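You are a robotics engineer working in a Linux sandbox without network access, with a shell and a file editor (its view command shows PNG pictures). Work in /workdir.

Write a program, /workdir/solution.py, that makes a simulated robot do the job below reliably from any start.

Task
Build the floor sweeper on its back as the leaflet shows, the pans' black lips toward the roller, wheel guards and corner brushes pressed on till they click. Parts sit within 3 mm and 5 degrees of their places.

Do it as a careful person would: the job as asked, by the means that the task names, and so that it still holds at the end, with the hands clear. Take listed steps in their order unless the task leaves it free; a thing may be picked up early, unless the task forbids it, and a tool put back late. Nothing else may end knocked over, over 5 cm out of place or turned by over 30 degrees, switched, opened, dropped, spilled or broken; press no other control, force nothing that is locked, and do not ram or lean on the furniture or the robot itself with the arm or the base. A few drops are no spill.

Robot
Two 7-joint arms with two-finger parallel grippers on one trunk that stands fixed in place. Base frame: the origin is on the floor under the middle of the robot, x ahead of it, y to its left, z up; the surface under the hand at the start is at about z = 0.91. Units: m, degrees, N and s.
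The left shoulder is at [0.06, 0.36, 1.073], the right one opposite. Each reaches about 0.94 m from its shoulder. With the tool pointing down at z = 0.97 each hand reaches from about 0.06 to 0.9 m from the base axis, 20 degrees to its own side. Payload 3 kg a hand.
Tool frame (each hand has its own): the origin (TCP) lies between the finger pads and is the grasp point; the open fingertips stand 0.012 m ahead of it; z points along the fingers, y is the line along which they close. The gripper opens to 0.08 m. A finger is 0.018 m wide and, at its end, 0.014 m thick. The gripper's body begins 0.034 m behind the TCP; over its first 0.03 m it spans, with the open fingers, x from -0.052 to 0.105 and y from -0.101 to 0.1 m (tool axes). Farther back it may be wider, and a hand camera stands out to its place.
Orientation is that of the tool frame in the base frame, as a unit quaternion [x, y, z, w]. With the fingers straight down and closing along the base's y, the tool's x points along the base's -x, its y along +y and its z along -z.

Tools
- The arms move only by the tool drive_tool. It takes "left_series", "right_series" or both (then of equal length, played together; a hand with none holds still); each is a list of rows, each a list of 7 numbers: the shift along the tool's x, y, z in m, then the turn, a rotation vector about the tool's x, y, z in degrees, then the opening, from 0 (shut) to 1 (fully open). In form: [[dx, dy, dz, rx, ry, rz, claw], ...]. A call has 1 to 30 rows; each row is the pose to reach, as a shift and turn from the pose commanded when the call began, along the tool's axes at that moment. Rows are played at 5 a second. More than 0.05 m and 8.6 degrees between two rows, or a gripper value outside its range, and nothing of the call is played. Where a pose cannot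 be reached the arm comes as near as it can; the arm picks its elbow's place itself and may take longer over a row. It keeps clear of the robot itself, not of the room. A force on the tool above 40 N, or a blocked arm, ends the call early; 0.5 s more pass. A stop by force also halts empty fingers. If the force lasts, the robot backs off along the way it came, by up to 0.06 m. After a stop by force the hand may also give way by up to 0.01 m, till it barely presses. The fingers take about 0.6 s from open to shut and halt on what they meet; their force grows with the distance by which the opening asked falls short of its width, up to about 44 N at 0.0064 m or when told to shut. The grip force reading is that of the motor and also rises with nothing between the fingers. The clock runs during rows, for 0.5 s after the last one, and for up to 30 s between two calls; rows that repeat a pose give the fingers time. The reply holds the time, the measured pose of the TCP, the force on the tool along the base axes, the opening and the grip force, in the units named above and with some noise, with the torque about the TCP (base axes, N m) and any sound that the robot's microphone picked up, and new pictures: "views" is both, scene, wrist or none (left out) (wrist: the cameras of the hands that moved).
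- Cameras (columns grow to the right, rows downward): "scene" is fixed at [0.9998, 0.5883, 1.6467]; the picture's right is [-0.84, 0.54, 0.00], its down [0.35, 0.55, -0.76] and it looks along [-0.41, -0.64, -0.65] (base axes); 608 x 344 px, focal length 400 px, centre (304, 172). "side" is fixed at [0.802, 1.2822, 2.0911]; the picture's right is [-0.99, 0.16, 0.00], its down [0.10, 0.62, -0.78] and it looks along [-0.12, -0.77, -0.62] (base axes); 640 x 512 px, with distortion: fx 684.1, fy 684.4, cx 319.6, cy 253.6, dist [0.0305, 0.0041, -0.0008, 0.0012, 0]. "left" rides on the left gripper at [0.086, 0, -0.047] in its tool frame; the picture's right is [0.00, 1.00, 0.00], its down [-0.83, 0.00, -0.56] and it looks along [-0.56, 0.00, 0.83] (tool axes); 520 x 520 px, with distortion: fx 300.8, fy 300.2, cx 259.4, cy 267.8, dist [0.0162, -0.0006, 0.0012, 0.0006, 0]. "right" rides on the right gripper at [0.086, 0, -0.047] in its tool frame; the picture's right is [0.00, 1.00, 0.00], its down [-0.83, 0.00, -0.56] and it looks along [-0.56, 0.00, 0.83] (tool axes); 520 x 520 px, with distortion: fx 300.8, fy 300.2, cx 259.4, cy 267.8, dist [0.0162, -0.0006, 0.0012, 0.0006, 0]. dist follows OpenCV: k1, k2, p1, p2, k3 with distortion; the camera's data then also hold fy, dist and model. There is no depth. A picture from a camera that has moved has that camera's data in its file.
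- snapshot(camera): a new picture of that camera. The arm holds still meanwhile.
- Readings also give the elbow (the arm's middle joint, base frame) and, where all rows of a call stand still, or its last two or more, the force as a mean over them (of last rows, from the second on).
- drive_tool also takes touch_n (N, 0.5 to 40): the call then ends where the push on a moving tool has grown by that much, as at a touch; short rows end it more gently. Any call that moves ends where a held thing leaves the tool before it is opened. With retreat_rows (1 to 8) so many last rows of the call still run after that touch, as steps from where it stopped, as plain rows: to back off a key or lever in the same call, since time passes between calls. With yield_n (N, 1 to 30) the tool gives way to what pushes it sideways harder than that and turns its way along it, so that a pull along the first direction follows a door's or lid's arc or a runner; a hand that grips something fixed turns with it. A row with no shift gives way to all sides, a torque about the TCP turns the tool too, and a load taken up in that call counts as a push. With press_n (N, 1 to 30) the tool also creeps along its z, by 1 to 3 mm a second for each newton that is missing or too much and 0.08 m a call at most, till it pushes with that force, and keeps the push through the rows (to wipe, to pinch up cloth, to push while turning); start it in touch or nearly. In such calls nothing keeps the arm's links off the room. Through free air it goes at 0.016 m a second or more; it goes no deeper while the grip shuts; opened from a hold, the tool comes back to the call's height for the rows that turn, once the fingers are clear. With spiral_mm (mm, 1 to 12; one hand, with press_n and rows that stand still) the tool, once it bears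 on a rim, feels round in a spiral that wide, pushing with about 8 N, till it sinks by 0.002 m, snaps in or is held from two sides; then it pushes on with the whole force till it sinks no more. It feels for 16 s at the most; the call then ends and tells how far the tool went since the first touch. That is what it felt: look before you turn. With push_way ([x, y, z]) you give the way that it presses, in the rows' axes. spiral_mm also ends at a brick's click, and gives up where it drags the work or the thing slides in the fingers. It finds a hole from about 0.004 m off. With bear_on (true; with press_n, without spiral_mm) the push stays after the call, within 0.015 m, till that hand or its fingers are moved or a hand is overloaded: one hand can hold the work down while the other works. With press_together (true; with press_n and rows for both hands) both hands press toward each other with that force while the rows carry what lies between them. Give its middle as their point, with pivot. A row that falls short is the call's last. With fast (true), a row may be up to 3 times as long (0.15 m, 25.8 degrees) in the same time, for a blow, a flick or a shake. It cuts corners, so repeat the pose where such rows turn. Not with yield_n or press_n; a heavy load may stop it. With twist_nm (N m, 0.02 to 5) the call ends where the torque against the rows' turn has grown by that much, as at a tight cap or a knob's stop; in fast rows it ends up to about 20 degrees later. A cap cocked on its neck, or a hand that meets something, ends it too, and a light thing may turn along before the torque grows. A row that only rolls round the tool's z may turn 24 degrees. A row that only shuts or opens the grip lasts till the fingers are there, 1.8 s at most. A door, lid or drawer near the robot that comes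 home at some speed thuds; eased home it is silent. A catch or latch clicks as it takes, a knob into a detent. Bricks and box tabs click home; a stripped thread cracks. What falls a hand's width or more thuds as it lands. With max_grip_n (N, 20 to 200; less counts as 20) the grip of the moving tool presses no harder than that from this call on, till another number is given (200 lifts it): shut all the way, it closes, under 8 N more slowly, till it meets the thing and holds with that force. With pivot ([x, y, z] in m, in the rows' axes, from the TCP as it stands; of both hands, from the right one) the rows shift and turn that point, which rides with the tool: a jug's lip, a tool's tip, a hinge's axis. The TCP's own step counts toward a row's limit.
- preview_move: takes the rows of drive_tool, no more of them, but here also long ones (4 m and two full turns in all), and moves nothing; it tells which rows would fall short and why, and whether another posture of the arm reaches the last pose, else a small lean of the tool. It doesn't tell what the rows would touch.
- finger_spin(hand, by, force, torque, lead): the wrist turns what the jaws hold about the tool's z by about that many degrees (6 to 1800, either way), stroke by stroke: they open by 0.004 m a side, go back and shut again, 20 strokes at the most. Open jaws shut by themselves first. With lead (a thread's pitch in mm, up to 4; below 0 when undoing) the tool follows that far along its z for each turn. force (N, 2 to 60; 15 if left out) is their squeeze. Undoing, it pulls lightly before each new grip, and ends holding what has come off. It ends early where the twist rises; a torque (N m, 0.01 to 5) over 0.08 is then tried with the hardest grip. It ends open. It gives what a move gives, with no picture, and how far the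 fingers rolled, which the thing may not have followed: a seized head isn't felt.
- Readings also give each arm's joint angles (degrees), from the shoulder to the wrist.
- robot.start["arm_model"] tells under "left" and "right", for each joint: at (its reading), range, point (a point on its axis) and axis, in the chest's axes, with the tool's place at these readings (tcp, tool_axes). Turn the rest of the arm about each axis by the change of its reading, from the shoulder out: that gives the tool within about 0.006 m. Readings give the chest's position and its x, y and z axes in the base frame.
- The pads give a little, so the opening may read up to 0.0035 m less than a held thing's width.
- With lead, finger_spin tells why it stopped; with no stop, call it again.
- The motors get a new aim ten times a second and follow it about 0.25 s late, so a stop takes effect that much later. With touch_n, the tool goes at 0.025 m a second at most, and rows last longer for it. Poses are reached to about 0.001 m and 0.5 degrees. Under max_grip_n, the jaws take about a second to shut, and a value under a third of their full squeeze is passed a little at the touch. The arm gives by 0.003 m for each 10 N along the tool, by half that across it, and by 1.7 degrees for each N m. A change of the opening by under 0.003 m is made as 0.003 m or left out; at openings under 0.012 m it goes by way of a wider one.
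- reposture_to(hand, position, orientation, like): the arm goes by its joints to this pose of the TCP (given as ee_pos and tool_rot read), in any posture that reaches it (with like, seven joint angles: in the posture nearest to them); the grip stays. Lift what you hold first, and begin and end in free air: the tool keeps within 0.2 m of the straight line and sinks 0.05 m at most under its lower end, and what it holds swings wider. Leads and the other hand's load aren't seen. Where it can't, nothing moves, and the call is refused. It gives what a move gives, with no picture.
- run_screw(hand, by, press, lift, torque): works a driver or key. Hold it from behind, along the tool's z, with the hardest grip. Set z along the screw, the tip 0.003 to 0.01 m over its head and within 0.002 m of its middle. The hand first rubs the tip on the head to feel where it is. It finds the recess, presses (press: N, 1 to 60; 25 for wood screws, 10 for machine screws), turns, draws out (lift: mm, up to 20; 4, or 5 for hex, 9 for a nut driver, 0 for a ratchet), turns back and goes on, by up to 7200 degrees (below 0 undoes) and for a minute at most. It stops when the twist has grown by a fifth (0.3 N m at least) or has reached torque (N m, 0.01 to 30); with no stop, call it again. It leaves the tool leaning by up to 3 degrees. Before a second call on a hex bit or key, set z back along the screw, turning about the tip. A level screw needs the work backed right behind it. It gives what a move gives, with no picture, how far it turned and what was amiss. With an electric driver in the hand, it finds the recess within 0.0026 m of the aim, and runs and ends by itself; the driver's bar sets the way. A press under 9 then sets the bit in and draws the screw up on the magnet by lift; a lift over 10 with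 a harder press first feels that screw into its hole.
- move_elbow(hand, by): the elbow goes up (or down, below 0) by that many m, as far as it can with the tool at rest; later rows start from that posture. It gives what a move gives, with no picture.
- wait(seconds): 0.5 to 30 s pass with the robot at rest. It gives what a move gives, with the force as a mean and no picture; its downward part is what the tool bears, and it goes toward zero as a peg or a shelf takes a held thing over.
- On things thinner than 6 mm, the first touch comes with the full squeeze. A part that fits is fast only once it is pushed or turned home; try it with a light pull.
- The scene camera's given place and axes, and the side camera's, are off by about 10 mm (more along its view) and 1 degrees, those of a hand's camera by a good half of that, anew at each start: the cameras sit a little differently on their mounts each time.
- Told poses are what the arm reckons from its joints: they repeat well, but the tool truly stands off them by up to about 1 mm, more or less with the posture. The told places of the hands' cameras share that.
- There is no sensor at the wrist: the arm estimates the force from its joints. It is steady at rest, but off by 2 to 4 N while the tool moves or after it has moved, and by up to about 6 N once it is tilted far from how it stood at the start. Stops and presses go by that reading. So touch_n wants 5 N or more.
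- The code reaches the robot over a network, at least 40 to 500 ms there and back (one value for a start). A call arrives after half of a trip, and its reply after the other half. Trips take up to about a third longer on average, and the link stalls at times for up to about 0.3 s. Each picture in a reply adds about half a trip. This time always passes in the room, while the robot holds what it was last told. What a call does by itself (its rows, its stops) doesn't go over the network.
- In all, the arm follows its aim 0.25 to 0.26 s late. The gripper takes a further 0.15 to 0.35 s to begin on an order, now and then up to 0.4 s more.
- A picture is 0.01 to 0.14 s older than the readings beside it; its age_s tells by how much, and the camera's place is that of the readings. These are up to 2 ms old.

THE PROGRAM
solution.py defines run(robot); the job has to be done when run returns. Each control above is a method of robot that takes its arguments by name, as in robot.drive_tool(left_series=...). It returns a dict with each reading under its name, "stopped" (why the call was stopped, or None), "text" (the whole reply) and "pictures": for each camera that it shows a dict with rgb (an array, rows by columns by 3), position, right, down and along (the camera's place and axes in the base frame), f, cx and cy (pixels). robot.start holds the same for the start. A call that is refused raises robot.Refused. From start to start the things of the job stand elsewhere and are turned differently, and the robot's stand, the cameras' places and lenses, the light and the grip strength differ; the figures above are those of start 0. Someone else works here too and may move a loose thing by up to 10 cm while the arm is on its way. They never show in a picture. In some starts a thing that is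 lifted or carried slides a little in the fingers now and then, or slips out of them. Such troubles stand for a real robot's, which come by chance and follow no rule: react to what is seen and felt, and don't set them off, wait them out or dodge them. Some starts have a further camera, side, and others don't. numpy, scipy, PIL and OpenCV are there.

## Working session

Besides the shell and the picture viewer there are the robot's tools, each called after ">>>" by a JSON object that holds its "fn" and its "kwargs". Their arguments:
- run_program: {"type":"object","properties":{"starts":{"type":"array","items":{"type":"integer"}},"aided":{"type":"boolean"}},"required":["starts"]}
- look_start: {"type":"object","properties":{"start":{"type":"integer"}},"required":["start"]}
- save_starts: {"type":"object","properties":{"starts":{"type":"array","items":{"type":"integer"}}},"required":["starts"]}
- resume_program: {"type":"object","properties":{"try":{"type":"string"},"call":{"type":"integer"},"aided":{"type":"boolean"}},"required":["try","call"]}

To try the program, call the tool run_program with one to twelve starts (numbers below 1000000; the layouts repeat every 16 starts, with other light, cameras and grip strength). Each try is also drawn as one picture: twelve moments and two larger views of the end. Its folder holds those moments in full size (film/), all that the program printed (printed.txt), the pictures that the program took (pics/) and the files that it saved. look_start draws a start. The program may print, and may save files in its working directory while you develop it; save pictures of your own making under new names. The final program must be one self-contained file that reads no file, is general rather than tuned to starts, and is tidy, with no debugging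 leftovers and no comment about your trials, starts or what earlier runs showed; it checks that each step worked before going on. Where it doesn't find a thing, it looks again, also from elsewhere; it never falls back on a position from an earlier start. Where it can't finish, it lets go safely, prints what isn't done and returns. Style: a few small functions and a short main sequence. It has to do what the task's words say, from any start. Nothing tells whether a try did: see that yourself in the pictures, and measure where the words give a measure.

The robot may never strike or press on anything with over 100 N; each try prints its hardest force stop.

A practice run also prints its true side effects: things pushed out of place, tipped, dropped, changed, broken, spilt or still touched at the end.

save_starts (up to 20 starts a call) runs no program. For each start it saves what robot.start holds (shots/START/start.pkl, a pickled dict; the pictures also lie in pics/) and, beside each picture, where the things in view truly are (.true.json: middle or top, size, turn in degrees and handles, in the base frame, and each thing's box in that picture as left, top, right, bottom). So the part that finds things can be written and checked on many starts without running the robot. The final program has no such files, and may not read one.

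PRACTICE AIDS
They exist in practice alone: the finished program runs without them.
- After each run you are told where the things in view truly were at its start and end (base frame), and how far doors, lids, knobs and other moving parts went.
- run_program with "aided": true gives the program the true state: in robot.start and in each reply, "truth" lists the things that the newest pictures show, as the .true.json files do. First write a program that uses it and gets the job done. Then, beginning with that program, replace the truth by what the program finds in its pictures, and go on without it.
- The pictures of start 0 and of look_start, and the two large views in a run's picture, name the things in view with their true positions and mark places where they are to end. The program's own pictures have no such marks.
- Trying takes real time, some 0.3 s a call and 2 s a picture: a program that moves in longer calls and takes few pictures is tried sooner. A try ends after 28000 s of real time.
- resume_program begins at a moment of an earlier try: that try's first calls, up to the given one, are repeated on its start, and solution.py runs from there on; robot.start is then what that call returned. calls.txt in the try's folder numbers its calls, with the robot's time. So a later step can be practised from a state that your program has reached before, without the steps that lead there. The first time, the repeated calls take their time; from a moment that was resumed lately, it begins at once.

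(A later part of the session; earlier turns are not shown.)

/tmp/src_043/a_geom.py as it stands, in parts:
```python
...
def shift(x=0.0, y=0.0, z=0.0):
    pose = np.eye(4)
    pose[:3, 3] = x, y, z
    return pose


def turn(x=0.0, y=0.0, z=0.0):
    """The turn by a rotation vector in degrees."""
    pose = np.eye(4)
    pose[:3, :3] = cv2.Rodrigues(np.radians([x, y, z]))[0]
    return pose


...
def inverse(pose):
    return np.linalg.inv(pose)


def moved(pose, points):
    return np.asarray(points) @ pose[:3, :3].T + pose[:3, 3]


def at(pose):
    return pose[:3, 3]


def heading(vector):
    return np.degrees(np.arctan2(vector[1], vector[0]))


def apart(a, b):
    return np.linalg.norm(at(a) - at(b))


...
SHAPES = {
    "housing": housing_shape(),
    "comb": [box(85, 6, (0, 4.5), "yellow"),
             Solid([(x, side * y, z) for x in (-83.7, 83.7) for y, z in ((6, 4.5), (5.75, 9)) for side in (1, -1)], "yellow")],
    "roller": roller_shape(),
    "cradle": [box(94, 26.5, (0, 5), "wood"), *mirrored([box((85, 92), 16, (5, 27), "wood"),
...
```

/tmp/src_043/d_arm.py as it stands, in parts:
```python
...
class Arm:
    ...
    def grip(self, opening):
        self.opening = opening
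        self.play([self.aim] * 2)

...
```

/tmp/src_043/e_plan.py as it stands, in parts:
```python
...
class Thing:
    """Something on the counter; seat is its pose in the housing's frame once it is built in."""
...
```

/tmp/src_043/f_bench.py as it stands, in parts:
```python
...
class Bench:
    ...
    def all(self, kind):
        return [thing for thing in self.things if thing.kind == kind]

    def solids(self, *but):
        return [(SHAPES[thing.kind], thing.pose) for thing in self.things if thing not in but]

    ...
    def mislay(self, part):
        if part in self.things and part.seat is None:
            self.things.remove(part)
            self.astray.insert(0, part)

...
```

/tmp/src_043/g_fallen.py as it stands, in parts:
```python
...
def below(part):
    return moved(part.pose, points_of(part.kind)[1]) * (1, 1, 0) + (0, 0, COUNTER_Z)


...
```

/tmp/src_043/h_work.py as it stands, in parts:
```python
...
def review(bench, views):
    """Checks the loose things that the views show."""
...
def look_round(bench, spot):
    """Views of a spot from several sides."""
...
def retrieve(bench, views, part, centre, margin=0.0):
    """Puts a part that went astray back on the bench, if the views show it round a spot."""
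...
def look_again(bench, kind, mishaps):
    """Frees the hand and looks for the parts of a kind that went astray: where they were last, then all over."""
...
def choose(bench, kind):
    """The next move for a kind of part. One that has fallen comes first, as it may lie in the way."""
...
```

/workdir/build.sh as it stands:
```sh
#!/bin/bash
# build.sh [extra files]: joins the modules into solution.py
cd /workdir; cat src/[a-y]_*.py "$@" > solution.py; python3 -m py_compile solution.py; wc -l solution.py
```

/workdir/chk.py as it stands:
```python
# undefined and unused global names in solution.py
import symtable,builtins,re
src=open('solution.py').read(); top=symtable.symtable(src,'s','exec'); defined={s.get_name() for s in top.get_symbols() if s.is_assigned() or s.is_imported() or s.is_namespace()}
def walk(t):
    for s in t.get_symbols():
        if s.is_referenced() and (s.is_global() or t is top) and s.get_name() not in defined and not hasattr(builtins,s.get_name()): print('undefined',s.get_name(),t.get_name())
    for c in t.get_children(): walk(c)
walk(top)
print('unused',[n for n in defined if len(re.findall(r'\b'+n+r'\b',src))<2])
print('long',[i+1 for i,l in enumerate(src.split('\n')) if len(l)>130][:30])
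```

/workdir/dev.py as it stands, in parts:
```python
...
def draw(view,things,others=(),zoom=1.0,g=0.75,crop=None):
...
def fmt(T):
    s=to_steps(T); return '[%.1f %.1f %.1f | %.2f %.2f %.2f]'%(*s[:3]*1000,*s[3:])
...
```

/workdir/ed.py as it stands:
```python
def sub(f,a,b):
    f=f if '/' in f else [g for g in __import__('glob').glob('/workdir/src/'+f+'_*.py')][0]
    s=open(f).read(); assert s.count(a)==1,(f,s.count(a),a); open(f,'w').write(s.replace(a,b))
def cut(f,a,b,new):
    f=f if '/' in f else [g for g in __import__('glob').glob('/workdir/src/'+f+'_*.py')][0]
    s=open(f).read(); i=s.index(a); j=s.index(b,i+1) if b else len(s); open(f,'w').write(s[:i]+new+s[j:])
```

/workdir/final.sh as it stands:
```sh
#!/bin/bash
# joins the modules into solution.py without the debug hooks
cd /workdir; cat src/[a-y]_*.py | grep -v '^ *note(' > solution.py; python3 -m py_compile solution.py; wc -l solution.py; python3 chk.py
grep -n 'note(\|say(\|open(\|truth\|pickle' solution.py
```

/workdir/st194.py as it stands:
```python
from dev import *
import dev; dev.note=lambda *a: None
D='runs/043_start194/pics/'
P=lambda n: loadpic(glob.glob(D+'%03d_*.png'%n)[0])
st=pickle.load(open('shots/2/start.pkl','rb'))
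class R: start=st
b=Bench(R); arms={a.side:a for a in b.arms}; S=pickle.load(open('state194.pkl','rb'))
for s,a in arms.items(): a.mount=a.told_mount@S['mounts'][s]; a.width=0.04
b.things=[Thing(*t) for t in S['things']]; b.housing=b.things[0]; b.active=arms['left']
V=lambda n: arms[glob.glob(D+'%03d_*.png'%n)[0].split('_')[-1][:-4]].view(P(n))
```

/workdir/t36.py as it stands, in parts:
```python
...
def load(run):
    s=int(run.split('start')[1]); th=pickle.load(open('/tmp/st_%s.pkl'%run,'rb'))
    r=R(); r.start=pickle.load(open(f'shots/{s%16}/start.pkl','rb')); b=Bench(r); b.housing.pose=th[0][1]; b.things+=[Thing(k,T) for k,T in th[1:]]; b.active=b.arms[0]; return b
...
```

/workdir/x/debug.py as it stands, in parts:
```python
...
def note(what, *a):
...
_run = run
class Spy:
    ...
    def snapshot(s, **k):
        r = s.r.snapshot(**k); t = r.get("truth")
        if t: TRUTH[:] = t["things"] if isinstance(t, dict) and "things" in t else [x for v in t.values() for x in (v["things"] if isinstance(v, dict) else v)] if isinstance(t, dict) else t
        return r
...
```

View /tmp/m.png

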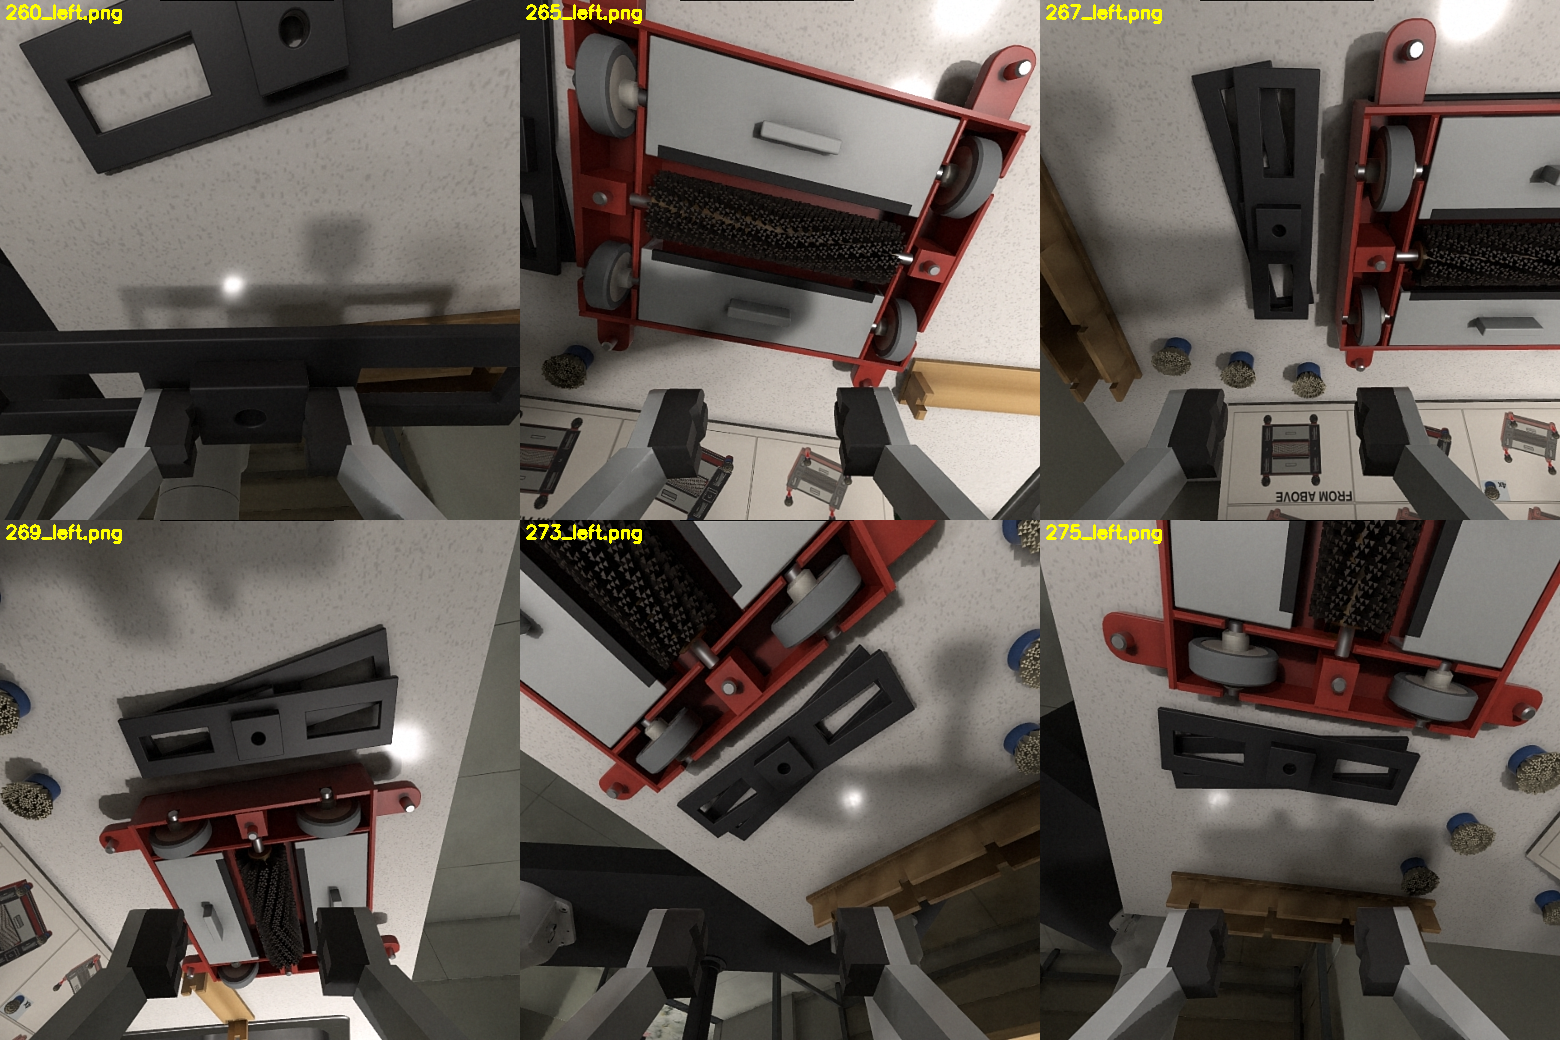

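```bash
cd /workdir; cat > t83.py <<'E'
from st194 import *
def nt(w,*a):
    if w=='review': print('  review',a[0],'%.2f'%a[1],fmt(a[2]))
    if w=='fallen': print('  fallen',*['%.2f%s'%(f.score,fmt(inverse(b.housing.pose)@f.pose)) for f in sorted(a[4],key=lambda f:-f.score)[:4]],sep='\n    ')
dev.note=nt
views=[V(n) for n in (265,267,269,273,275)]
v=views[1]; s=moved(v.tool,(-0.45,0,0.89))-at(v.tool); spot=at(v.camera)+s*(0.93-at(v.camera)[2])/s[2]; print(spot, moved(inverse(b.housing.pose),spot))
top=max(b.all('guard'),key=lambda g:apart(g.pose,b.housing.pose)); low=[g for g in b.all('guard') if g is not top][0]
top.pose=shift(*spot[:2],0.99)@turn(z=heading(top.pose[:3,0])+3); top.lifted=True; b.mislay(top)
import sys
if sys.argv[1]=='old':
    review(b,views); print(low in b.things); retrieve(b,views,top,below(top)); print(top in b.things)
else:
    t=time.time(); retrieve(b,views,top,below(top)); print(top in b.things,fmt(top.pose),moved(top.pose,(0,0,.007)),time.time()-t); review(b,views); print(low in b.things)
    w=choose(b,'guard'); print(w.part is top,w.arm and w.arm.side,w.cost,fmt(w.grasp),w.target is not None and fmt(w.target))
    cv2.imwrite('/tmp/a.png',np.hstack([draw(v,[(SHAPES['guard'],top.pose)],b.solids(top),1.5,crop=450) for v in views[1:4]]))
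E
(OMP_NUM_THREADS=1 python3 t83.py old > /tmp/o1 2>&1 &  OMP_NUM_THREADS=1 python3 t83.py new > /tmp/o2 2>&1; wait); cat /tmp/o1 /tmp/o2
```

```text
[ 0.53923655 -0.10843448  0.93      ] [ 0.15999809 -0.01320458  0.01988893]
  review guard 0.45 [0.4 1.1 -0.0 | -0.06 0.01 0.30]
  review brush 0.91 [-2.4 -0.1 0.0 | 0.01 -0.00 -0.00]
  review brush 0.96 [-1.6 -0.3 0.0 | 0.00 0.00 -0.00]
  review brush 0.86 [-1.6 -1.3 0.0 | -0.01 0.01 0.00]
False
  fallen
    0.51[172.6 -16.6 18.4 | -179.94 2.36 0.06]
    0.51[172.6 -16.6 18.3 | -179.94 2.37 0.08]
    0.48[182.9 -17.7 -0.2 | -0.21 0.63 8.89]
    0.48[182.9 -17.7 -0.2 | -0.07 0.07 8.91]
False
[ 0.53923655 -0.10843448  0.93      ] [ 0.15999809 -0.01320458  0.01988893]
  fallen
    0.74[172.5 -16.6 18.4 | -179.98 2.30 -1.46]
    0.73[172.6 -16.6 14.4 | 0.01 -0.57 -1.49]
    0.73[172.6 -16.6 14.4 | 0.01 -0.57 -1.49]
    0.72[172.6 -16.6 18.4 | -179.97 2.34 -0.36]
True [528.0 -115.1 924.5 | -0.72 -0.29 -135.84] [ 0.52805149 -0.11502148  0.93148926] 23.226383447647095
  review guard 0.72 [0.4 1.1 -0.1 | -0.08 0.01 0.29]
  review brush 0.91 [-2.4 -0.1 0.0 | 0.01 -0.00 -0.00]
  review brush 0.96 [-1.6 -0.3 0.0 | 0.00 0.00 -0.00]
  review brush 0.86 [-1.6 -1.3 0.0 | -0.01 0.01 0.00]
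True
True left 1.1245407687179894 [0.0 0.0 19.0 | 0.00 180.00 0.00] [105.5 0.0 40.0 | 0.00 0.00 0.00]
```

```bash
cd /workdir; python3 - <<'E'
from ed import sub
sub('h','''        views += look_round(bench, below(part))
        review(bench, views)
        retrieve(bench, views, part, below(part))
''','''        views += look_round(bench, below(part))
        if part.lifted:  # it may have fallen on another thing, which would then seem to be gone
            retrieve(bench, views, part, below(part))
        review(bench, views)
        if part in bench.astray:
            retrieve(bench, views, part, below(part))
''')
E
cat > x/res194.py <<'E'


def survey(bench):
    S = pickle.load(open("/workdir/state194.pkl", "rb"))
    for a in bench.arms: a.mount = a.told_mount @ S["mounts"][a.side]
    bench.things = [Thing(*t) for t in S["things"]]; bench.housing = bench.things[0]; bench.active = bench.arms[0]
    top = max(bench.all("guard"), key=lambda g: apart(g.pose, bench.housing.pose)); top.lifted = True
    arm = bench.active
    top.pose = shift(*at(arm.pose) - (0, 0, 0.019)) @ turn(z=heading(arm.pose[:3, 0]))
    bench.mislay(top)
    arm.grip(0.04)
    look_again(bench, "guard", 1)
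def run(robot):
    s = Spy(robot); s.start = dict(robot.start)
    s.start["pictures"] = {c: robot.snapshot(camera=c)["pictures"][c] for c in ("left", "right")}
    if "arm_model" not in s.start: s.start["arm_model"] = pickle.load(open("/workdir/shots/2/start.pkl", "rb"))["arm_model"]
    _run(s)
E
./build.sh x/debug.py x/res194.py
```

```text
2046 solution.py
```

>>> {"fn": "resume_program", "kwargs": {"try": "043_start194", "call": 226}}

```text
start 194: the program ran to its end; ended at 933 s after 147 calls; force stops 0; side effects: none; picture: runs/044_start194/film.png
truly, at the start (base frame, m): red sweeper housing middle [0.662, 0.002, 0.934], turned -134.0 degrees; yellow comb middle [0.766, -0.135, 0.914], turned -141.0 degrees; brush roller middle [0.909, 0.099, 0.94], turned -115.0 degrees; grey dust pan middle [0.756, 0.235, 0.934], turned -129.0 degrees; grey dust pan middle [0.827, 0.173, 0.934], turned -135.0 degrees; sweeper wheel middle [0.352, -0.198, 0.942], turned -135.0 degrees; sweeper wheel middle [0.406, -0.251, 0.942], turned -135.0 degrees; sweeper wheel middle [0.46, -0.305, 0.942], turned -135.0 degrees; sweeper wheel middle [0.514, -0.359, 0.942], turned -135.0 degrees; black wheel guard middle [0.52, -0.121, 0.917], turned -125.0 degrees; black wheel guard middle [0.437, -0.166, 0.917], turned -142.0 degrees; corner brush middle [0.614, -0.265, 0.922], turned 114.0 degrees; corner brush middle [0.657, -0.429, 0.922], turned 7.0 degrees; corner brush middle [0.677, -0.227, 0.922], turned 136.0 degrees; corner brush middle [0.554, -0.294, 0.922], turned 160.0 degrees; wheel rack middle [0.433, -0.279, 0.928], turned -135.0 degrees
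truly, at the end (base frame, m): red sweeper housing middle [0.662, -0.002, 0.934], turned -135.0 degrees; yellow comb middle [0.662, -0.002, 0.918], turned -135.0 degrees; brush roller middle [0.662, -0.001, 0.945], turned -135.0 degrees; grey dust pan middle [0.704, -0.042, 0.938], turned -135.0 degrees; grey dust pan middle [0.621, 0.039, 0.938], turned 45.0 degrees; sweeper wheel middle [0.629, -0.118, 0.942], turned -134.0 degrees; sweeper wheel middle [0.546, -0.037, 0.942], turned -134.0 degrees; sweeper wheel middle [0.694, 0.113, 0.942], turned -135.0 degrees; sweeper wheel middle [0.777, 0.032, 0.942], turned -135.0 degrees; black wheel guard middle [0.736, 0.073, 0.957], turned -135.0 degrees; black wheel guard middle [0.588, -0.077, 0.957], turned -134.0 degrees; corner brush middle [0.506, 0.004, 0.954], turned -141.0 degrees; corner brush middle [0.817, -0.008, 0.954], turned -38.0 degrees; corner brush middle [0.653, 0.154, 0.954], turned 171.0 degrees; corner brush middle [0.67, -0.157, 0.954], turned -117.0 degrees
truly, parts that move: top sink unit drawer slides from 0 (shut) to 475 (open) mm: 0 at the start, 0 to 0 on the way, 0 at the end
the sweeper is built
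```

```bash
cd /workdir; ./final.sh; diff solution.py /tmp/solution_043.py; cp solution.py /tmp/solution_045.py; rm -rf /tmp/src_045; cp -r src /tmp/src_045; grep -c "note(" solution.py
```

```text
1932 solution.py
undefined self top
undefined pose top
undefined c top
undefined d top
undefined upper top
unused ['run']
long []
1830,1831d1829
<         if part.lifted:  # it may have fallen on another thing, which would then seem to be gone
<             retrieve(bench, views, part, below(part))
1833,1834c1831
<         if part in bench.astray:
<             retrieve(bench, views, part, below(part))
---
>         retrieve(bench, views, part, below(part))
0
```

>>> {"fn": "run_program", "kwargs": {"starts": [199,200,201,202,203,204,205,206,207,208,209,210]}}

```text
start 199: the program ran to its end; ended at 647 s after 311 calls; force stops 0; side effects: none; picture: runs/045_start199/film.png
truly, at the start (base frame, m): red sweeper housing middle [0.615, 0.108, 0.934], turned -133.0 degrees; yellow comb middle [0.862, 0.23, 0.914], turned -131.0 degrees; brush roller middle [0.91, 0.162, 0.94], turned -124.0 degrees; grey dust pan middle [0.72, 0.341, 0.934], turned -133.0 degrees; grey dust pan middle [0.8, 0.283, 0.934], turned -128.0 degrees; sweeper wheel middle [0.314, -0.064, 0.942], turned -135.0 degrees; sweeper wheel middle [0.367, -0.118, 0.942], turned -135.0 degrees; sweeper wheel middle [0.42, -0.172, 0.942], turned -135.0 degrees; sweeper wheel middle [0.474, -0.226, 0.942], turned -135.0 degrees; black wheel guard middle [0.457, -0.006, 0.917], turned -135.0 degrees; black wheel guard middle [0.434, -0.084, 0.917], turned -135.0 degrees; corner brush middle [0.732, -0.03, 0.922], turned -69.0 degrees; corner brush middle [0.574, -0.204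, 0.922], turned -147.0 degrees; corner brush middle [0.644, -0.123, 0.922], turned 67.0 degrees; corner brush middle [0.516, -0.315, 0.922], turned -25.0 degrees; wheel rack middle [0.394, -0.146, 0.928], turned -135.0 degrees
truly, at the end (base frame, m): red sweeper housing middle [0.613, 0.109, 0.934], turned -133.0 degrees; yellow comb middle [0.613, 0.11, 0.918], turned -133.0 degrees; brush roller middle [0.613, 0.11, 0.945], turned -133.0 degrees; grey dust pan middle [0.571, 0.149, 0.938], turned 47.0 degrees; grey dust pan middle [0.656, 0.07, 0.938], turned -133.0 degrees; sweeper wheel middle [0.498, 0.071, 0.942], turned -133.0 degrees; sweeper wheel middle [0.584, -0.007, 0.942], turned -132.0 degrees; sweeper wheel middle [0.728, 0.147, 0.942], turned -133.0 degrees; sweeper wheel middle [0.643, 0.226, 0.942], turned -133.0 degrees; black wheel guard middle [0.541, 0.032, 0.957], turned -133.0 degrees; black wheel guard middle [0.685, 0.186, 0.957], turned -133.0 degrees; corner brush middle [0.769, 0.108, 0.954], turned -69.0 degrees; corner brush middle [0.626, -0.046, 0.954], turned -162.0 degrees; corner brush middle [0.601, 0.264, 0.954], turned 48.0 degrees; corner brush middle [0.458, 0.111, 0.954], turned 35.0 degrees
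truly, parts that move: top sink unit drawer slides from 0 (shut) to 475 (open) mm: 0 at the start, 0 to 0 on the way, 0 at the end
the sweeper is built

start 200: the program ran to its end; ended at 758 s after 320 calls; force stops 0; side effects: none; picture: runs/045_start200/film.png
truly, at the start (base frame, m): red sweeper housing middle [0.673, 0.056, 0.934], turned -134.0 degrees; yellow comb middle [0.902, 0.222, 0.914], turned -146.0 degrees; brush roller middle [0.929, 0.142, 0.94], turned -137.0 degrees; grey dust pan middle [0.77, 0.303, 0.934], turned -131.0 degrees; grey dust pan middle [0.827, 0.243, 0.934], turned -135.0 degrees; sweeper wheel middle [0.355, -0.11, 0.942], turned -135.0 degrees; sweeper wheel middle [0.409, -0.164, 0.942], turned -135.0 degrees; sweeper wheel middle [0.463, -0.217, 0.942], turned -135.0 degrees; sweeper wheel middle [0.517, -0.271, 0.942], turned -135.0 degrees; black wheel guard middle [0.548, -0.073, 0.917], turned 45.0 degrees; black wheel guard middle [0.473, -0.098, 0.917], turned -133.0 degrees; corner brush middle [0.596, -0.38, 0.922], turned 24.0 degrees; corner brush middle [0.446, 0.023, 0.922], turned -77.0 degrees; corner brush middle [0.642, -0.167, 0.922], turned -136.0 degrees; corner brush middle [0.552, -0.208, 0.922], turned -148.0 degrees; wheel rack middle [0.436, -0.191, 0.928], turned -135.0 degrees
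truly, at the end (base frame, m): red sweeper housing middle [0.675, 0.053, 0.934], turned -133.0 degrees; yellow comb middle [0.676, 0.053, 0.918], turned -133.0 degrees; brush roller middle [0.675, 0.053, 0.945], turned -134.0 degrees; grey dust pan middle [0.633, 0.093, 0.938], turned 47.0 degrees; grey dust pan middle [0.718, 0.013, 0.938], turned -133.0 degrees; sweeper wheel middle [0.79, 0.09, 0.942], turned -134.0 degrees; sweeper wheel middle [0.645, -0.063, 0.942], turned -133.0 degrees; sweeper wheel middle [0.561, 0.016, 0.942], turned -133.0 degrees; sweeper wheel middle [0.706, 0.169, 0.942], turned -134.0 degrees; black wheel guard middle [0.602, -0.024, 0.957], turned 46.0 degrees; black wheel guard middle [0.747, 0.129, 0.957], turned -133.0 degrees; corner brush middle [0.519, 0.055, 0.954], turned 144.0 degrees; corner brush middle [0.664, 0.208, 0.954], turned -94.0 degrees; corner brush middle [0.686, -0.103, 0.954], turned -132.0 degrees; corner brush middle [0.831, 0.05, 0.954], turned -37.0 degrees
truly, parts that move: top sink unit drawer slides from 0 (shut) to 475 (open) mm: 0 at the start, 0 to 0 on the way, 0 at the end
the sweeper is built

start 201: the program ran to its end; ended at 912 s after 347 calls; force stops 0; side effects: none; picture: runs/045_start201/film.png
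truly, at the start (base frame, m): red sweeper housing middle [0.647, 0.134, 0.934], turned -140.0 degrees; yellow comb middle [0.889, 0.264, 0.914], turned -138.0 degrees; brush roller middle [0.931, 0.222, 0.94], turned -136.0 degrees; grey dust pan middle [0.764, 0.357, 0.934], turned -136.0 degrees; grey dust pan middle [0.835, 0.304, 0.934], turned -131.0 degrees; sweeper wheel middle [0.351, -0.047, 0.942], turned -138.0 degrees; sweeper wheel middle [0.401, -0.104, 0.942], turned -138.0 degrees; sweeper wheel middle [0.452, -0.16, 0.942], turned -138.0 degrees; sweeper wheel middle [0.502, -0.217, 0.942], turned -138.0 degrees; black wheel guard middle [0.498, 0.027, 0.917], turned -134.0 degrees; black wheel guard middle [0.458, -0.049, 0.917], turned -135.0 degrees; corner brush middle [0.589, -0.084, 0.922], turned -80.0 degrees; corner brush middle [0.554, -0.147, 0.922], turned -27.0 degrees; corner brush middle [0.73, -0.032, 0.922], turned 45.0 degrees; corner brush middle [0.62, -0.295, 0.922], turned -44.0 degrees; wheel rack middle [0.427, -0.132, 0.928], turned -138.0 degrees
truly, at the end (base frame, m): red sweeper housing middle [0.647, 0.132, 0.934], turned -140.0 degrees; yellow comb middle [0.648, 0.133, 0.918], turned -140.0 degrees; brush roller middle [0.647, 0.133, 0.945], turned -140.0 degrees; grey dust pan middle [0.729, 0.372, 0.929], turned 127.0 degrees; grey dust pan middle [0.685, 0.088, 0.938], turned -140.0 degrees; sweeper wheel middle [0.351, -0.047, 0.942], turned -138.0 degrees; sweeper wheel middle [0.401, -0.104, 0.942], turned -138.0 degrees; sweeper wheel middle [0.452, -0.16, 0.942], turned -138.0 degrees; sweeper wheel middle [0.502, -0.217, 0.942], turned -138.0 degrees; black wheel guard middle [0.498, 0.027, 0.917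], turned -134.0 degrees; black wheel guard middle [0.458, -0.049, 0.917], turned -135.0 degrees; corner brush middle [0.589, -0.084, 0.922], turned -80.0 degrees; corner brush middle [0.554, -0.147, 0.922], turned -27.0 degrees; corner brush middle [0.73, -0.032, 0.922], turned 45.0 degrees; corner brush middle [0.62, -0.295, 0.922], turned -44.0 degrees
truly, parts that move: top sink unit drawer slides from 0 (shut) to 475 (open) mm: 0 at the start, 0 to 0 on the way, 0 at the end
looking again: the left arm was stopped on its way: stopped in row 10 (left hand): the held thing left the tool; the commanded pose is now the measured one
looking again: no pan is to be seen
looking again: the pan is not where it was
looking again: no pan is to be seen
looking again: no pan is to be seen
looking again: no pan is to be seen
looking again: no pan is to be seen
looking again: no pan is to be seen
looking again: no pan is to be seen
looking again: no pan is to be seen
not done: pan, wheel, guard, brush

start 202: the program ran to its end; ended at 804 s after 347 calls; force stops 0; side effects: none; picture: runs/045_start202/film.png
truly, at the start (base frame, m): red sweeper housing middle [0.643, 0.002, 0.934], turned -136.0 degrees; yellow comb middle [0.878, 0.122, 0.914], turned -135.0 degrees; brush roller middle [0.937, 0.06, 0.94], turned -118.0 degrees; grey dust pan middle [0.777, 0.241, 0.934], turned -141.0 degrees; grey dust pan middle [0.856, 0.183, 0.934], turned -136.0 degrees; sweeper wheel middle [0.343, -0.184, 0.942], turned -132.0 degrees; sweeper wheel middle [0.399, -0.235, 0.942], turned -132.0 degrees; sweeper wheel middle [0.456, -0.286, 0.942], turned -132.0 degrees; sweeper wheel middle [0.513, -0.336, 0.942], turned -132.0 degrees; black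 wheel guard middle [0.515, -0.128, 0.917], turned -136.0 degrees; black wheel guard middle [0.465, -0.176, 0.917], turned -137.0 degrees; corner brush middle [0.744, -0.161, 0.922], turned -33.0 degrees; corner brush middle [0.562, -0.281, 0.922], turned 9.0 degrees; corner brush middle [0.615, -0.319, 0.922], turned -42.0 degrees; corner brush middle [0.566, -0.415, 0.922], turned -38.0 degrees; wheel rack middle [0.428, -0.261, 0.928], turned -132.0 degrees
truly, at the end (base frame, m): red sweeper housing middle [0.644, 0.002, 0.934], turned -137.0 degrees; yellow comb middle [0.644, 0.002, 0.918], turned -137.0 degrees; brush roller middle [0.645, 0.002, 0.945], turned -137.0 degrees; grey dust pan middle [0.605, 0.045, 0.938], turned 43.0 degrees; grey dust pan middle [0.684, -0.04, 0.938], turned -137.0 degrees; sweeper wheel middle [0.608, -0.113, 0.942], turned -136.0 degrees; sweeper wheel middle [0.761, 0.032, 0.942], turned -136.0 degrees; sweeper wheel middle [0.682, 0.117, 0.942], turned -136.0 degrees; sweeper wheel middle [0.529, -0.028, 0.942], turned -137.0 degrees; black wheel guard middle [0.567, -0.07, 0.957], turned -137.0 degrees; black wheel guard middle [0.721, 0.074, 0.957], turned -137.0 degrees; corner brush middle [0.799, -0.01, 0.954], turned -20.0 degrees; corner brush middle [0.489, 0.014, 0.954], turned 69.0 degrees; corner brush middle [0.647, -0.154, 0.954], turned 125.0 degrees; corner brush middle [0.642, 0.158, 0.954], turned 83.0 degrees
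truly, parts that move: top sink unit drawer slides from 0 (shut) to 475 (open) mm: 0 at the start, 0 to 0 on the way, 0 at the end
looking again: the brush is not where it was
the sweeper is built

start 203: the program ran to its end; ended at 771 s after 333 calls; force stops 0; side effects: none; picture: runs/045_start203/film.png
truly, at the start (base frame, m): red sweeper housing middle [0.613, 0.096, 0.934], turned -131.0 degrees; yellow comb middle [0.831, 0.239, 0.914], turned -126.0 degrees; brush roller middle [0.874, 0.182, 0.94], turned -137.0 degrees; grey dust pan middle [0.75, 0.353, 0.934], turned -135.0 degrees; grey dust pan middle [0.782, 0.281, 0.934], turned -135.0 degrees; sweeper wheel middle [0.3, -0.062, 0.942], turned -134.0 degrees; sweeper wheel middle [0.355, -0.115, 0.942], turned -134.0 degrees; sweeper wheel middle [0.409, -0.168, 0.942], turned -134.0 degrees; sweeper wheel middle [0.464, -0.221, 0.942], turned -134.0 degrees; black wheel guard middle [0.49, -0.038, 0.917], turned -134.0 degrees; black wheel guard middle [0.421, -0.071, 0.917], turned -133.0 degrees; corner brush middle [0.76, -0.007, 0.922], turned 1.0 degrees; corner brush middle [0.518, -0.166, 0.922], turned 52.0 degrees; corner brush middle [0.716, -0.057, 0.922], turned 26.0 degrees; corner brush middle [0.577, -0.196, 0.922], turned 138.0 degrees; wheel rack middle [0.383, -0.142, 0.928], turned -134.0 degrees
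truly, at the end (base frame, m): red sweeper housing middle [0.614, 0.092, 0.934], turned -131.0 degrees; yellow comb middle [0.614, 0.093, 0.918], turned -131.0 degrees; brush roller middle [0.614, 0.093, 0.945], turned -131.0 degrees; grey dust pan middle [0.57, 0.131, 0.938], turned 49.0 degrees; grey dust pan middle [0.658, 0.054, 0.938], turned -131.0 degrees; sweeper wheel middle [0.727, 0.133, 0.942], turned -131.0 degrees; sweeper wheel middle [0.588, -0.026, 0.942], turned -131.0 degrees; sweeper wheel middle [0.639, 0.209, 0.942], turned -131.0 degrees; sweeper wheel middle [0.501, 0.05, 0.942], turned -131.0 degrees; black wheel guard middle [0.683, 0.172, 0.957], turned -131.0 degrees; black wheel guard middle [0.545, 0.012, 0.957], turned -131.0 degrees; corner brush middle [0.596, 0.247, 0.954], turned 15.0 degrees; corner brush middle [0.632, -0.063, 0.954], turned 111.0 degrees; corner brush middle [0.769, 0.096, 0.954], turned 20.0 degrees; corner brush middle [0.458, 0.088, 0.954], turned 123.0 degrees
truly, parts that move: top sink unit drawer slides from 0 (shut) to 475 (open) mm: 0 at the start, 0 to 0 on the way, 0 at the end
looking again: the fingers missed the guard
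the sweeper is built

start 204: the program ran to its end; ended at 658 s after 297 calls; force stops 0; side effects: none; picture: runs/045_start204/film.png
truly, at the start (base frame, m): red sweeper housing middle [0.462, 0.454, 0.934], turned -91.0 degrees; yellow comb middle [0.508, 0.726, 0.914], turned -87.0 degrees; brush roller middle [0.651, 0.683, 0.94], turned -93.0 degrees; grey dust pan middle [0.343, 0.695, 0.934], turned -84.0 degrees; grey dust pan middle [0.449, 0.705, 0.934], turned 92.0 degrees; sweeper wheel middle [0.379, 0.095, 0.942], turned -87.0 degrees; sweeper wheel middle [0.455, 0.099, 0.942], turned -87.0 degrees; sweeper wheel middle [0.531, 0.103, 0.942], turned -87.0 degrees; sweeper wheel middle [0.606, 0.108, 0.942], turned -87.0 degrees; black wheel guard middle [0.448, 0.283, 0.917], turned -87.0 degrees; black wheel guard middle [0.426, 0.199, 0.917], turned -84.0 degrees; corner brush middle [0.647, 0.357, 0.922], turned 90.0 degrees; corner brush middle [0.642, 0.21, 0.922], turned 132.0 degrees; corner brush middle [0.599, 0.271, 0.922], turned 3.0 degrees; corner brush middle [0.653, 0.469, 0.922], turned 113.0 degrees; wheel rack middle [0.493, 0.101, 0.928], turned -87.0 degrees
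truly, at the end (base frame, m): red sweeper housing middle [0.464, 0.454, 0.934], turned -91.0 degrees; yellow comb middle [0.464, 0.455, 0.918], turned -91.0 degrees; brush roller middle [0.464, 0.455, 0.945], turned -91.0 degrees; grey dust pan middle [0.522, 0.454, 0.938], turned -91.0 degrees; grey dust pan middle [0.406, 0.456, 0.938], turned 89.0 degrees; sweeper wheel middle [0.52, 0.348, 0.942], turned -92.0 degrees; sweeper wheel middle [0.404, 0.351, 0.942], turned -91.0 degrees; sweeper wheel middle [0.524, 0.559, 0.942], turned -92.0 degrees; sweeper wheel middle [0.408, 0.562, 0.942], turned -91.0 degrees; black wheel guard middle [0.466, 0.56, 0.957], turned -91.0 degrees; black wheel guard middle [0.462, 0.349, 0.957], turned -91.0 degrees; corner brush middle [0.351, 0.562, 0.954], turned 119.0 degrees; corner brush middle [0.347, 0.352, 0.954], turned 113.0 degrees; corner brush middle [0.577, 0.347, 0.954], turned -4.0 degrees; corner brush middle [0.581, 0.557, 0.954], turned 127.0 degrees
truly, parts that move: top sink unit drawer slides from 0 (shut) to 475 (open) mm: 0 at the start, 0 to 0 on the way, 0 at the end
the sweeper is built

start 205: the program ran to its end; ended at 784 s after 344 calls; force stops 0; side effects: none; picture: runs/045_start205/film.png
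truly, at the start (base frame, m): red sweeper housing middle [0.598, 0.036, 0.934], turned -137.0 degrees; yellow comb middle [0.885, 0.065, 0.914], turned 49.0 degrees; brush roller middle [0.854, 0.132, 0.94], turned -130.0 degrees; grey dust pan middle [0.737, 0.288, 0.934], turned -121.0 degrees; grey dust pan middle [0.805, 0.204, 0.934], turned -132.0 degrees; sweeper wheel middle [0.31, -0.169, 0.942], turned -130.0 degrees; sweeper wheel middle [0.368, -0.219, 0.942], turned -130.0 degrees; sweeper wheel middle [0.426, -0.268, 0.942], turned -130.0 degrees; sweeper wheel middle [0.484, -0.317, 0.942], turned -130.0 degrees; black wheel guard middle [0.465, -0.08, 0.917], turned -136.0 degrees; black wheel guard middle [0.408, -0.116, 0.917], turned -136.0 degrees; corner brush middle [0.552, -0.282, 0.922], turned -19.0 degrees; corner brush middle [0.512, -0.224, 0.922], turned -146.0 degrees; corner brush middle [0.601, -0.235, 0.922], turned -53.0 degrees; corner brush middle [0.665, -0.165, 0.922], turned -41.0 degrees; wheel rack middle [0.397, -0.244, 0.928], turned -130.0 degrees
truly, at the end (base frame, m): red sweeper housing middle [0.601, 0.066, 0.934], turned -136.0 degrees; yellow comb middle [0.601, 0.066, 0.918], turned 44.0 degrees; brush roller middle [0.601, 0.066, 0.945], turned -136.0 degrees; grey dust pan middle [0.642, 0.025, 0.938], turned -136.0 degrees; grey dust pan middle [0.561, 0.107, 0.938], turned 44.0 degrees; sweeper wheel middle [0.637, 0.181, 0.942], turned -135.0 degrees; sweeper wheel middle [0.566, -0.049, 0.942], turned -136.0 degrees; sweeper wheel middle [0.717, 0.098, 0.942], turned -136.0 degrees; sweeper wheel middle [0.486, 0.033, 0.942], turned -136.0 degrees; black wheel guard middle [0.677, 0.139, 0.957],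 turned -135.0 degrees; black wheel guard middle [0.525, -0.008, 0.957], turned -136.0 degrees; corner brush middle [0.446, 0.075, 0.954], turned 89.0 degrees; corner brush middle [0.756, 0.057, 0.954], turned -92.0 degrees; corner brush middle [0.606, -0.09, 0.954], turned 76.0 degrees; corner brush middle [0.596, 0.221, 0.954], turned 13.0 degrees
truly, parts that move: top sink unit drawer slides from 0 (shut) to 475 (open) mm: 0 at the start, 0 to 0 on the way, 0 at the end
looking again: lifting the comb was stopped: stopped in row 8 (right hand): the held thing left the tool; the commanded pose is now the measured one
the sweeper is built

start 206: the program ran to its end; ended at 862 s after 374 calls; force stops 0; side effects: none; picture: runs/045_start206/film.png
truly, at the start (base frame, m): red sweeper housing middle [0.634, 0.023, 0.934], turned -134.0 degrees; yellow comb middle [0.855, 0.147, 0.914], turned -132.0 degrees; brush roller middle [0.913, 0.101, 0.94], turned -130.0 degrees; grey dust pan middle [0.739, 0.255, 0.934], turned -134.0 degrees; grey dust pan middle [0.798, 0.195, 0.934], turned -128.0 degrees; sweeper wheel middle [0.302, -0.164, 0.942], turned -131.0 degrees; sweeper wheel middle [0.36, -0.214, 0.942], turned -131.0 degrees; sweeper wheel middle [0.418, -0.263, 0.942], turned -131.0 degrees; sweeper wheel middle [0.475, -0.313, 0.942], turned -131.0 degrees; black wheel guard middle [0.461, -0.064, 0.917], turned -135.0 degrees; black wheel guard middle [0.414, -0.13, 0.917], turned -128.0 degrees; corner brush middle [0.773, -0.09, 0.922], turned -63.0 degrees; corner brush middle [0.549, -0.242, 0.922], turned 63.0 degrees; corner brush middle [0.687, -0.167, 0.922], turned -54.0 degrees; corner brush middle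 [0.581, -0.182, 0.922], turned 64.0 degrees; wheel rack middle [0.389, -0.239, 0.928], turned -131.0 degrees
truly, at the end (base frame, m): red sweeper housing middle [0.636, 0.026, 0.934], turned -134.0 degrees; yellow comb middle [0.637, 0.027, 0.918], turned -134.0 degrees; brush roller middle [0.637, 0.026, 0.945], turned -134.0 degrees; grey dust pan middle [0.595, 0.067, 0.938], turned 46.0 degrees; grey dust pan middle [0.678, -0.014, 0.938], turned -134.0 degrees; sweeper wheel middle [0.669, 0.143, 0.942], turned -134.0 degrees; sweeper wheel middle [0.604, -0.089, 0.942], turned -134.0 degrees; sweeper wheel middle [0.752, 0.061, 0.942], turned -134.0 degrees; sweeper wheel middle [0.521, -0.008, 0.942], turned -134.0 degrees; black wheel guard middle [0.71, 0.102, 0.957], turned -134.0 degrees; black wheel guard middle [0.562, -0.049, 0.957], turned -135.0 degrees; corner brush middle [0.48, 0.032, 0.954], turned 73.0 degrees; corner brush middle [0.645, -0.129, 0.954], turned 103.0 degrees; corner brush middle [0.792, 0.021, 0.954], turned -97.0 degrees; corner brush middle [0.627, 0.182, 0.954], turned 87.0 degrees
truly, parts that move: top sink unit drawer slides from 0 (shut) to 475 (open) mm: 0 at the start, 0 to 0 on the way, 0 at the end
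looking again: lifting the guard was stopped: stopped in row 8 (left hand): the held thing left the tool; the commanded pose is now the measured one
looking again: the right arm was stopped on its way: stopped in row 11 (right hand): the held thing left the tool; the commanded pose is now the measured one
the sweeper is built

start 207: the program ran to its end; ended at 735 s after 338 calls; force stops 0; side effects: none; picture: runs/045_start207/film.png
truly, at the start (base frame, m): red sweeper housing middle [0.641, 0.074, 0.934], turned -132.0 degrees; yellow comb middle [0.877, 0.192, 0.914], turned -135.0 degrees; brush roller middle [0.926, 0.141, 0.94], turned -141.0 degrees; grey dust pan middle [0.761, 0.287, 0.934], turned -138.0 degrees; grey dust pan middle [0.845, 0.246, 0.934], turned -130.0 degrees; sweeper wheel middle [0.328, -0.104, 0.942], turned -133.0 degrees; sweeper wheel middle [0.384, -0.156, 0.942], turned -133.0 degrees; sweeper wheel middle [0.439, -0.208, 0.942], turned -133.0 degrees; sweeper wheel middle [0.495, -0.26, 0.942], turned -133.0 degrees; black wheel guard middle [0.488, -0.026, 0.917], turned -140.0 degrees; black wheel guard middle [0.433, -0.094, 0.917], turned -140.0 degrees; corner brush middle [0.735, -0.102, 0.922], turned -110.0 degrees; corner brush middle [0.628, -0.207, 0.922], turned 18.0 degrees; corner brush middle [0.683, -0.145, 0.922], turned 42.0 degrees; corner brush middle [0.552, -0.164, 0.922], turned 37.0 degrees; sweeper leaflet middle [0.84, -0.225, 1.043], turned -135.0 degrees
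truly, at the end (base frame, m): red sweeper housing middle [0.644, 0.074, 0.934], turned -133.0 degrees; yellow comb middle [0.645, 0.075, 0.918], turned -133.0 degrees; brush roller middle [0.645, 0.074, 0.945], turned -133.0 degrees; grey dust pan middle [0.602, 0.114, 0.938], turned 47.0 degrees; grey dust pan middle [0.688, 0.035, 0.938], turned -133.0 degrees; sweeper wheel middle [0.616, -0.043, 0.942], turned -133.0 degrees; sweeper wheel middle [0.76, 0.112, 0.942], turned -133.0 degrees; sweeper wheel middle [0.53, 0.037, 0.942], turned -133.0 degrees; sweeper wheel middle [0.674, 0.191, 0.942], turned -133.0 degrees; black wheel guard middle [0.716, 0.152, 0.957], turned -133.0 degrees; black wheel guard middle [0.573, -0.003, 0.957], turned -134.0 degrees; corner brush middle [0.657, -0.081, 0.954], turned -83.0 degrees; corner brush middle [0.8, 0.073, 0.954], turned 44.0 degrees; corner brush middle [0.489, 0.075, 0.954], turned 71.0 degrees; corner brush middle [0.632, 0.229, 0.954], turned 68.0 degrees
truly, parts that move: top sink unit drawer slides from 0 (shut) to 475 (open) mm: 0 at the start, 0 to 0 on the way, 0 at the end
the sweeper is built

start 208: the program ran to its end; ended at 747 s after 335 calls; force stops 0; side effects: none; picture: runs/045_start208/film.png
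truly, at the start (base frame, m): red sweeper housing middle [0.655, -0.087, 0.934], turned -135.0 degrees; yellow comb middle [0.878, 0.051, 0.914], turned -135.0 degrees; brush roller middle [0.926, 0.0, 0.94], turned -125.0 degrees; grey dust pan middle [0.748, 0.161, 0.934], turned -132.0 degrees; grey dust pan middle [0.851, 0.102, 0.934], turned -134.0 degrees; sweeper wheel middle [0.317, -0.248, 0.942], turned -135.0 degrees; sweeper wheel middle [0.37, -0.302, 0.942], turned -135.0 degrees; sweeper wheel middle [0.424, -0.356, 0.942], turned -135.0 degrees; sweeper wheel middle [0.477, -0.41, 0.942], turned -135.0 degrees; black wheel guard middle [0.49, -0.173, 0.917], turned -136.0 degrees; black wheel guard middle [0.434, -0.241, 0.917], turned -139.0 degrees; corner brush middle [0.827, -0.151, 0.922], turned 18.0 degrees; corner brush middle [0.694, -0.296, 0.922], turned 76.0 degrees; corner brush middle [0.594, -0.341, 0.922], turned 177.0 degrees; corner brush middle [0.591, -0.504, 0.922], turned 22.0 degrees; wheel rack middle [0.397, -0.329, 0.928], turned -135.0 degrees
truly, at the end (base frame, m): red sweeper housing middle [0.658, -0.083, 0.934], turned -134.0 degrees; yellow comb middle [0.658, -0.083, 0.918], turned -133.0 degrees; brush roller middle [0.657, -0.083, 0.945], turned -133.0 degrees; grey dust pan middle [0.7, -0.122, 0.938], turned -134.0 degrees; grey dust pan middle [0.616, -0.042, 0.938], turned 47.0 degrees; sweeper wheel middle [0.689, 0.034, 0.942], turned -133.0 degrees; sweeper wheel middle [0.543, -0.119, 0.942], turned -133.0 degrees; sweeper wheel middle [0.772, -0.046, 0.942], turned -133.0 degrees; sweeper wheel middle [0.628, -0.199, 0.942], turned 47.0 degrees; black wheel guard middle [0.731, -0.006, 0.957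], turned -134.0 degrees; black wheel guard middle [0.585, -0.159, 0.957], turned -133.0 degrees; corner brush middle [0.814, -0.086, 0.954], turned 38.0 degrees; corner brush middle [0.647, 0.073, 0.954], turned -129.0 degrees; corner brush middle [0.502, -0.08, 0.954], turned -129.0 degrees; corner brush middle [0.669, -0.238, 0.954], turned 158.0 degrees; wheel rack middle [0.397, -0.327, 0.928], turned -135.0 degrees
truly, parts that move: top sink unit drawer slides from 0 (shut) to 475 (open) mm: 0 at the start, 0 to 0 on the way, 0 at the end
the sweeper is built

start 209: the program ran to its end; ended at 735 s after 335 calls; force stops 0; side effects: none; picture: runs/045_start209/film.png
truly, at the start (base frame, m): red sweeper housing middle [0.637, 0.072, 0.934], turned -133.0 degrees; yellow comb middle [0.86, 0.204, 0.914], turned -121.0 degrees; brush roller middle [0.954, 0.109, 0.94], turned -113.0 degrees; grey dust pan middle [0.755, 0.331, 0.934], turned -135.0 degrees; grey dust pan middle [0.808, 0.27, 0.934], turned 41.0 degrees; sweeper wheel middle [0.343, -0.122, 0.942], turned -134.0 degrees; sweeper wheel middle [0.398, -0.174, 0.942], turned -134.0 degrees; sweeper wheel middle [0.453, -0.227, 0.942], turned -134.0 degrees; sweeper wheel middle [0.508, -0.279, 0.942], turned -134.0 degrees; black wheel guard middle [0.508, -0.044, 0.917], turned -133.0 degrees; black wheel guard middle [0.445, -0.086, 0.917], turned -132.0 degrees; corner brush middle [0.635, -0.189, 0.922], turned -176.0 degrees; corner brush middle [0.582, -0.157, 0.922], turned 50.0 degrees; corner brush middle [0.749, -0.057, 0.922], turned -71.0 degrees; corner brush middle [0.543, -0.212, 0.922], turned 22.0 degrees; wheel rack middle [0.426, -0.201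, 0.928], turned -134.0 degrees
truly, at the end (base frame, m): red sweeper housing middle [0.643, 0.071, 0.934], turned -135.0 degrees; yellow comb middle [0.643, 0.072, 0.918], turned -135.0 degrees; brush roller middle [0.644, 0.072, 0.945], turned 45.0 degrees; grey dust pan middle [0.685, 0.031, 0.938], turned -135.0 degrees; grey dust pan middle [0.602, 0.112, 0.938], turned 45.0 degrees; sweeper wheel middle [0.611, -0.044, 0.942], turned -135.0 degrees; sweeper wheel middle [0.528, 0.037, 0.942], turned -135.0 degrees; sweeper wheel middle [0.677, 0.187, 0.942], turned -135.0 degrees; sweeper wheel middle [0.759, 0.106, 0.942], turned -135.0 degrees; black wheel guard middle [0.717, 0.146, 0.957], turned -135.0 degrees; black wheel guard middle [0.569, -0.004, 0.957], turned -134.0 degrees; corner brush middle [0.799, 0.065, 0.954], turned 179.0 degrees; corner brush middle [0.635, 0.227, 0.954], turned 51.0 degrees; corner brush middle [0.487, 0.078, 0.954], turned -25.0 degrees; corner brush middle [0.651, -0.084, 0.954], turned 77.0 degrees
truly, parts that move: top sink unit drawer slides from 0 (shut) to 475 (open) mm: 0 at the start, 0 to 0 on the way, 0 at the end
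the sweeper is built

start 210: the program ran to its end; ended at 917 s after 341 calls; force stops 0; side effects: none; picture: runs/045_start210/film.png
truly, at the start (base frame, m): red sweeper housing middle [0.662, 0.002, 0.934], turned -134.0 degrees; yellow comb middle [0.766, -0.135, 0.914], turned -141.0 degrees; brush roller middle [0.909, 0.099, 0.94], turned -115.0 degrees; grey dust pan middle [0.756, 0.235, 0.934], turned -129.0 degrees; grey dust pan middle [0.827, 0.173, 0.934], turned -135.0 degrees; sweeper wheel middle [0.352, -0.198, 0.942], turned -135.0 degrees; sweeper wheel middle [0.406, -0.251, 0.942], turned -135.0 degrees; sweeper wheel middle [0.46, -0.305, 0.942], turned -135.0 degrees; sweeper wheel middle [0.514, -0.359, 0.942], turned -135.0 degrees; black wheel guard middle [0.52, -0.121, 0.917], turned -125.0 degrees; black wheel guard middle [0.437, -0.166, 0.917], turned -142.0 degrees; corner brush middle [0.614, -0.265, 0.922], turned 114.0 degrees; corner brush middle [0.657, -0.429, 0.922], turned 7.0 degrees; corner brush middle [0.677, -0.227, 0.922], turned 136.0 degrees; corner brush middle [0.554, -0.294, 0.922], turned 160.0 degrees; wheel rack middle [0.433, -0.279, 0.928], turned -135.0 degrees
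truly, at the end (base frame, m): red sweeper housing middle [0.665, 0.002, 0.934], turned -135.0 degrees; yellow comb middle [0.665, 0.003, 0.918], turned -135.0 degrees; brush roller middle [0.666, 0.002, 0.945], turned -135.0 degrees; grey dust pan middle [0.707, -0.038, 0.938], turned -135.0 degrees; grey dust pan middle [0.624, 0.043, 0.938], turned 45.0 degrees; sweeper wheel middle [0.55, -0.033, 0.942], turned -134.0 degrees; sweeper wheel middle [0.633, -0.114, 0.942], turned -134.0 degrees; sweeper wheel middle [0.698, 0.117, 0.942], turned -135.0 degrees; sweeper wheel middle [0.78, 0.036, 0.942], turned -135.0 degrees; black wheel guard middle [0.739, 0.077, 0.957], turned -134.0 degrees; black wheel guard middle [0.591, -0.073, 0.957], turned -134.0 degrees; corner brush middle [0.509, 0.008, 0.954], turned -138.0 degrees; corner brush middle [0.82, -0.004, 0.954], turned -35.0 degrees; corner brush middle [0.657, 0.157, 0.954], turned 168.0 degrees; corner brush middle [0.673, -0.154, 0.954], turned -127.0 degrees
truly, parts that move: top sink unit drawer slides from 0 (shut) to 475 (open) mm: 0 at the start, 0 to 0 on the way, 0 at the end
the sweeper is built
```

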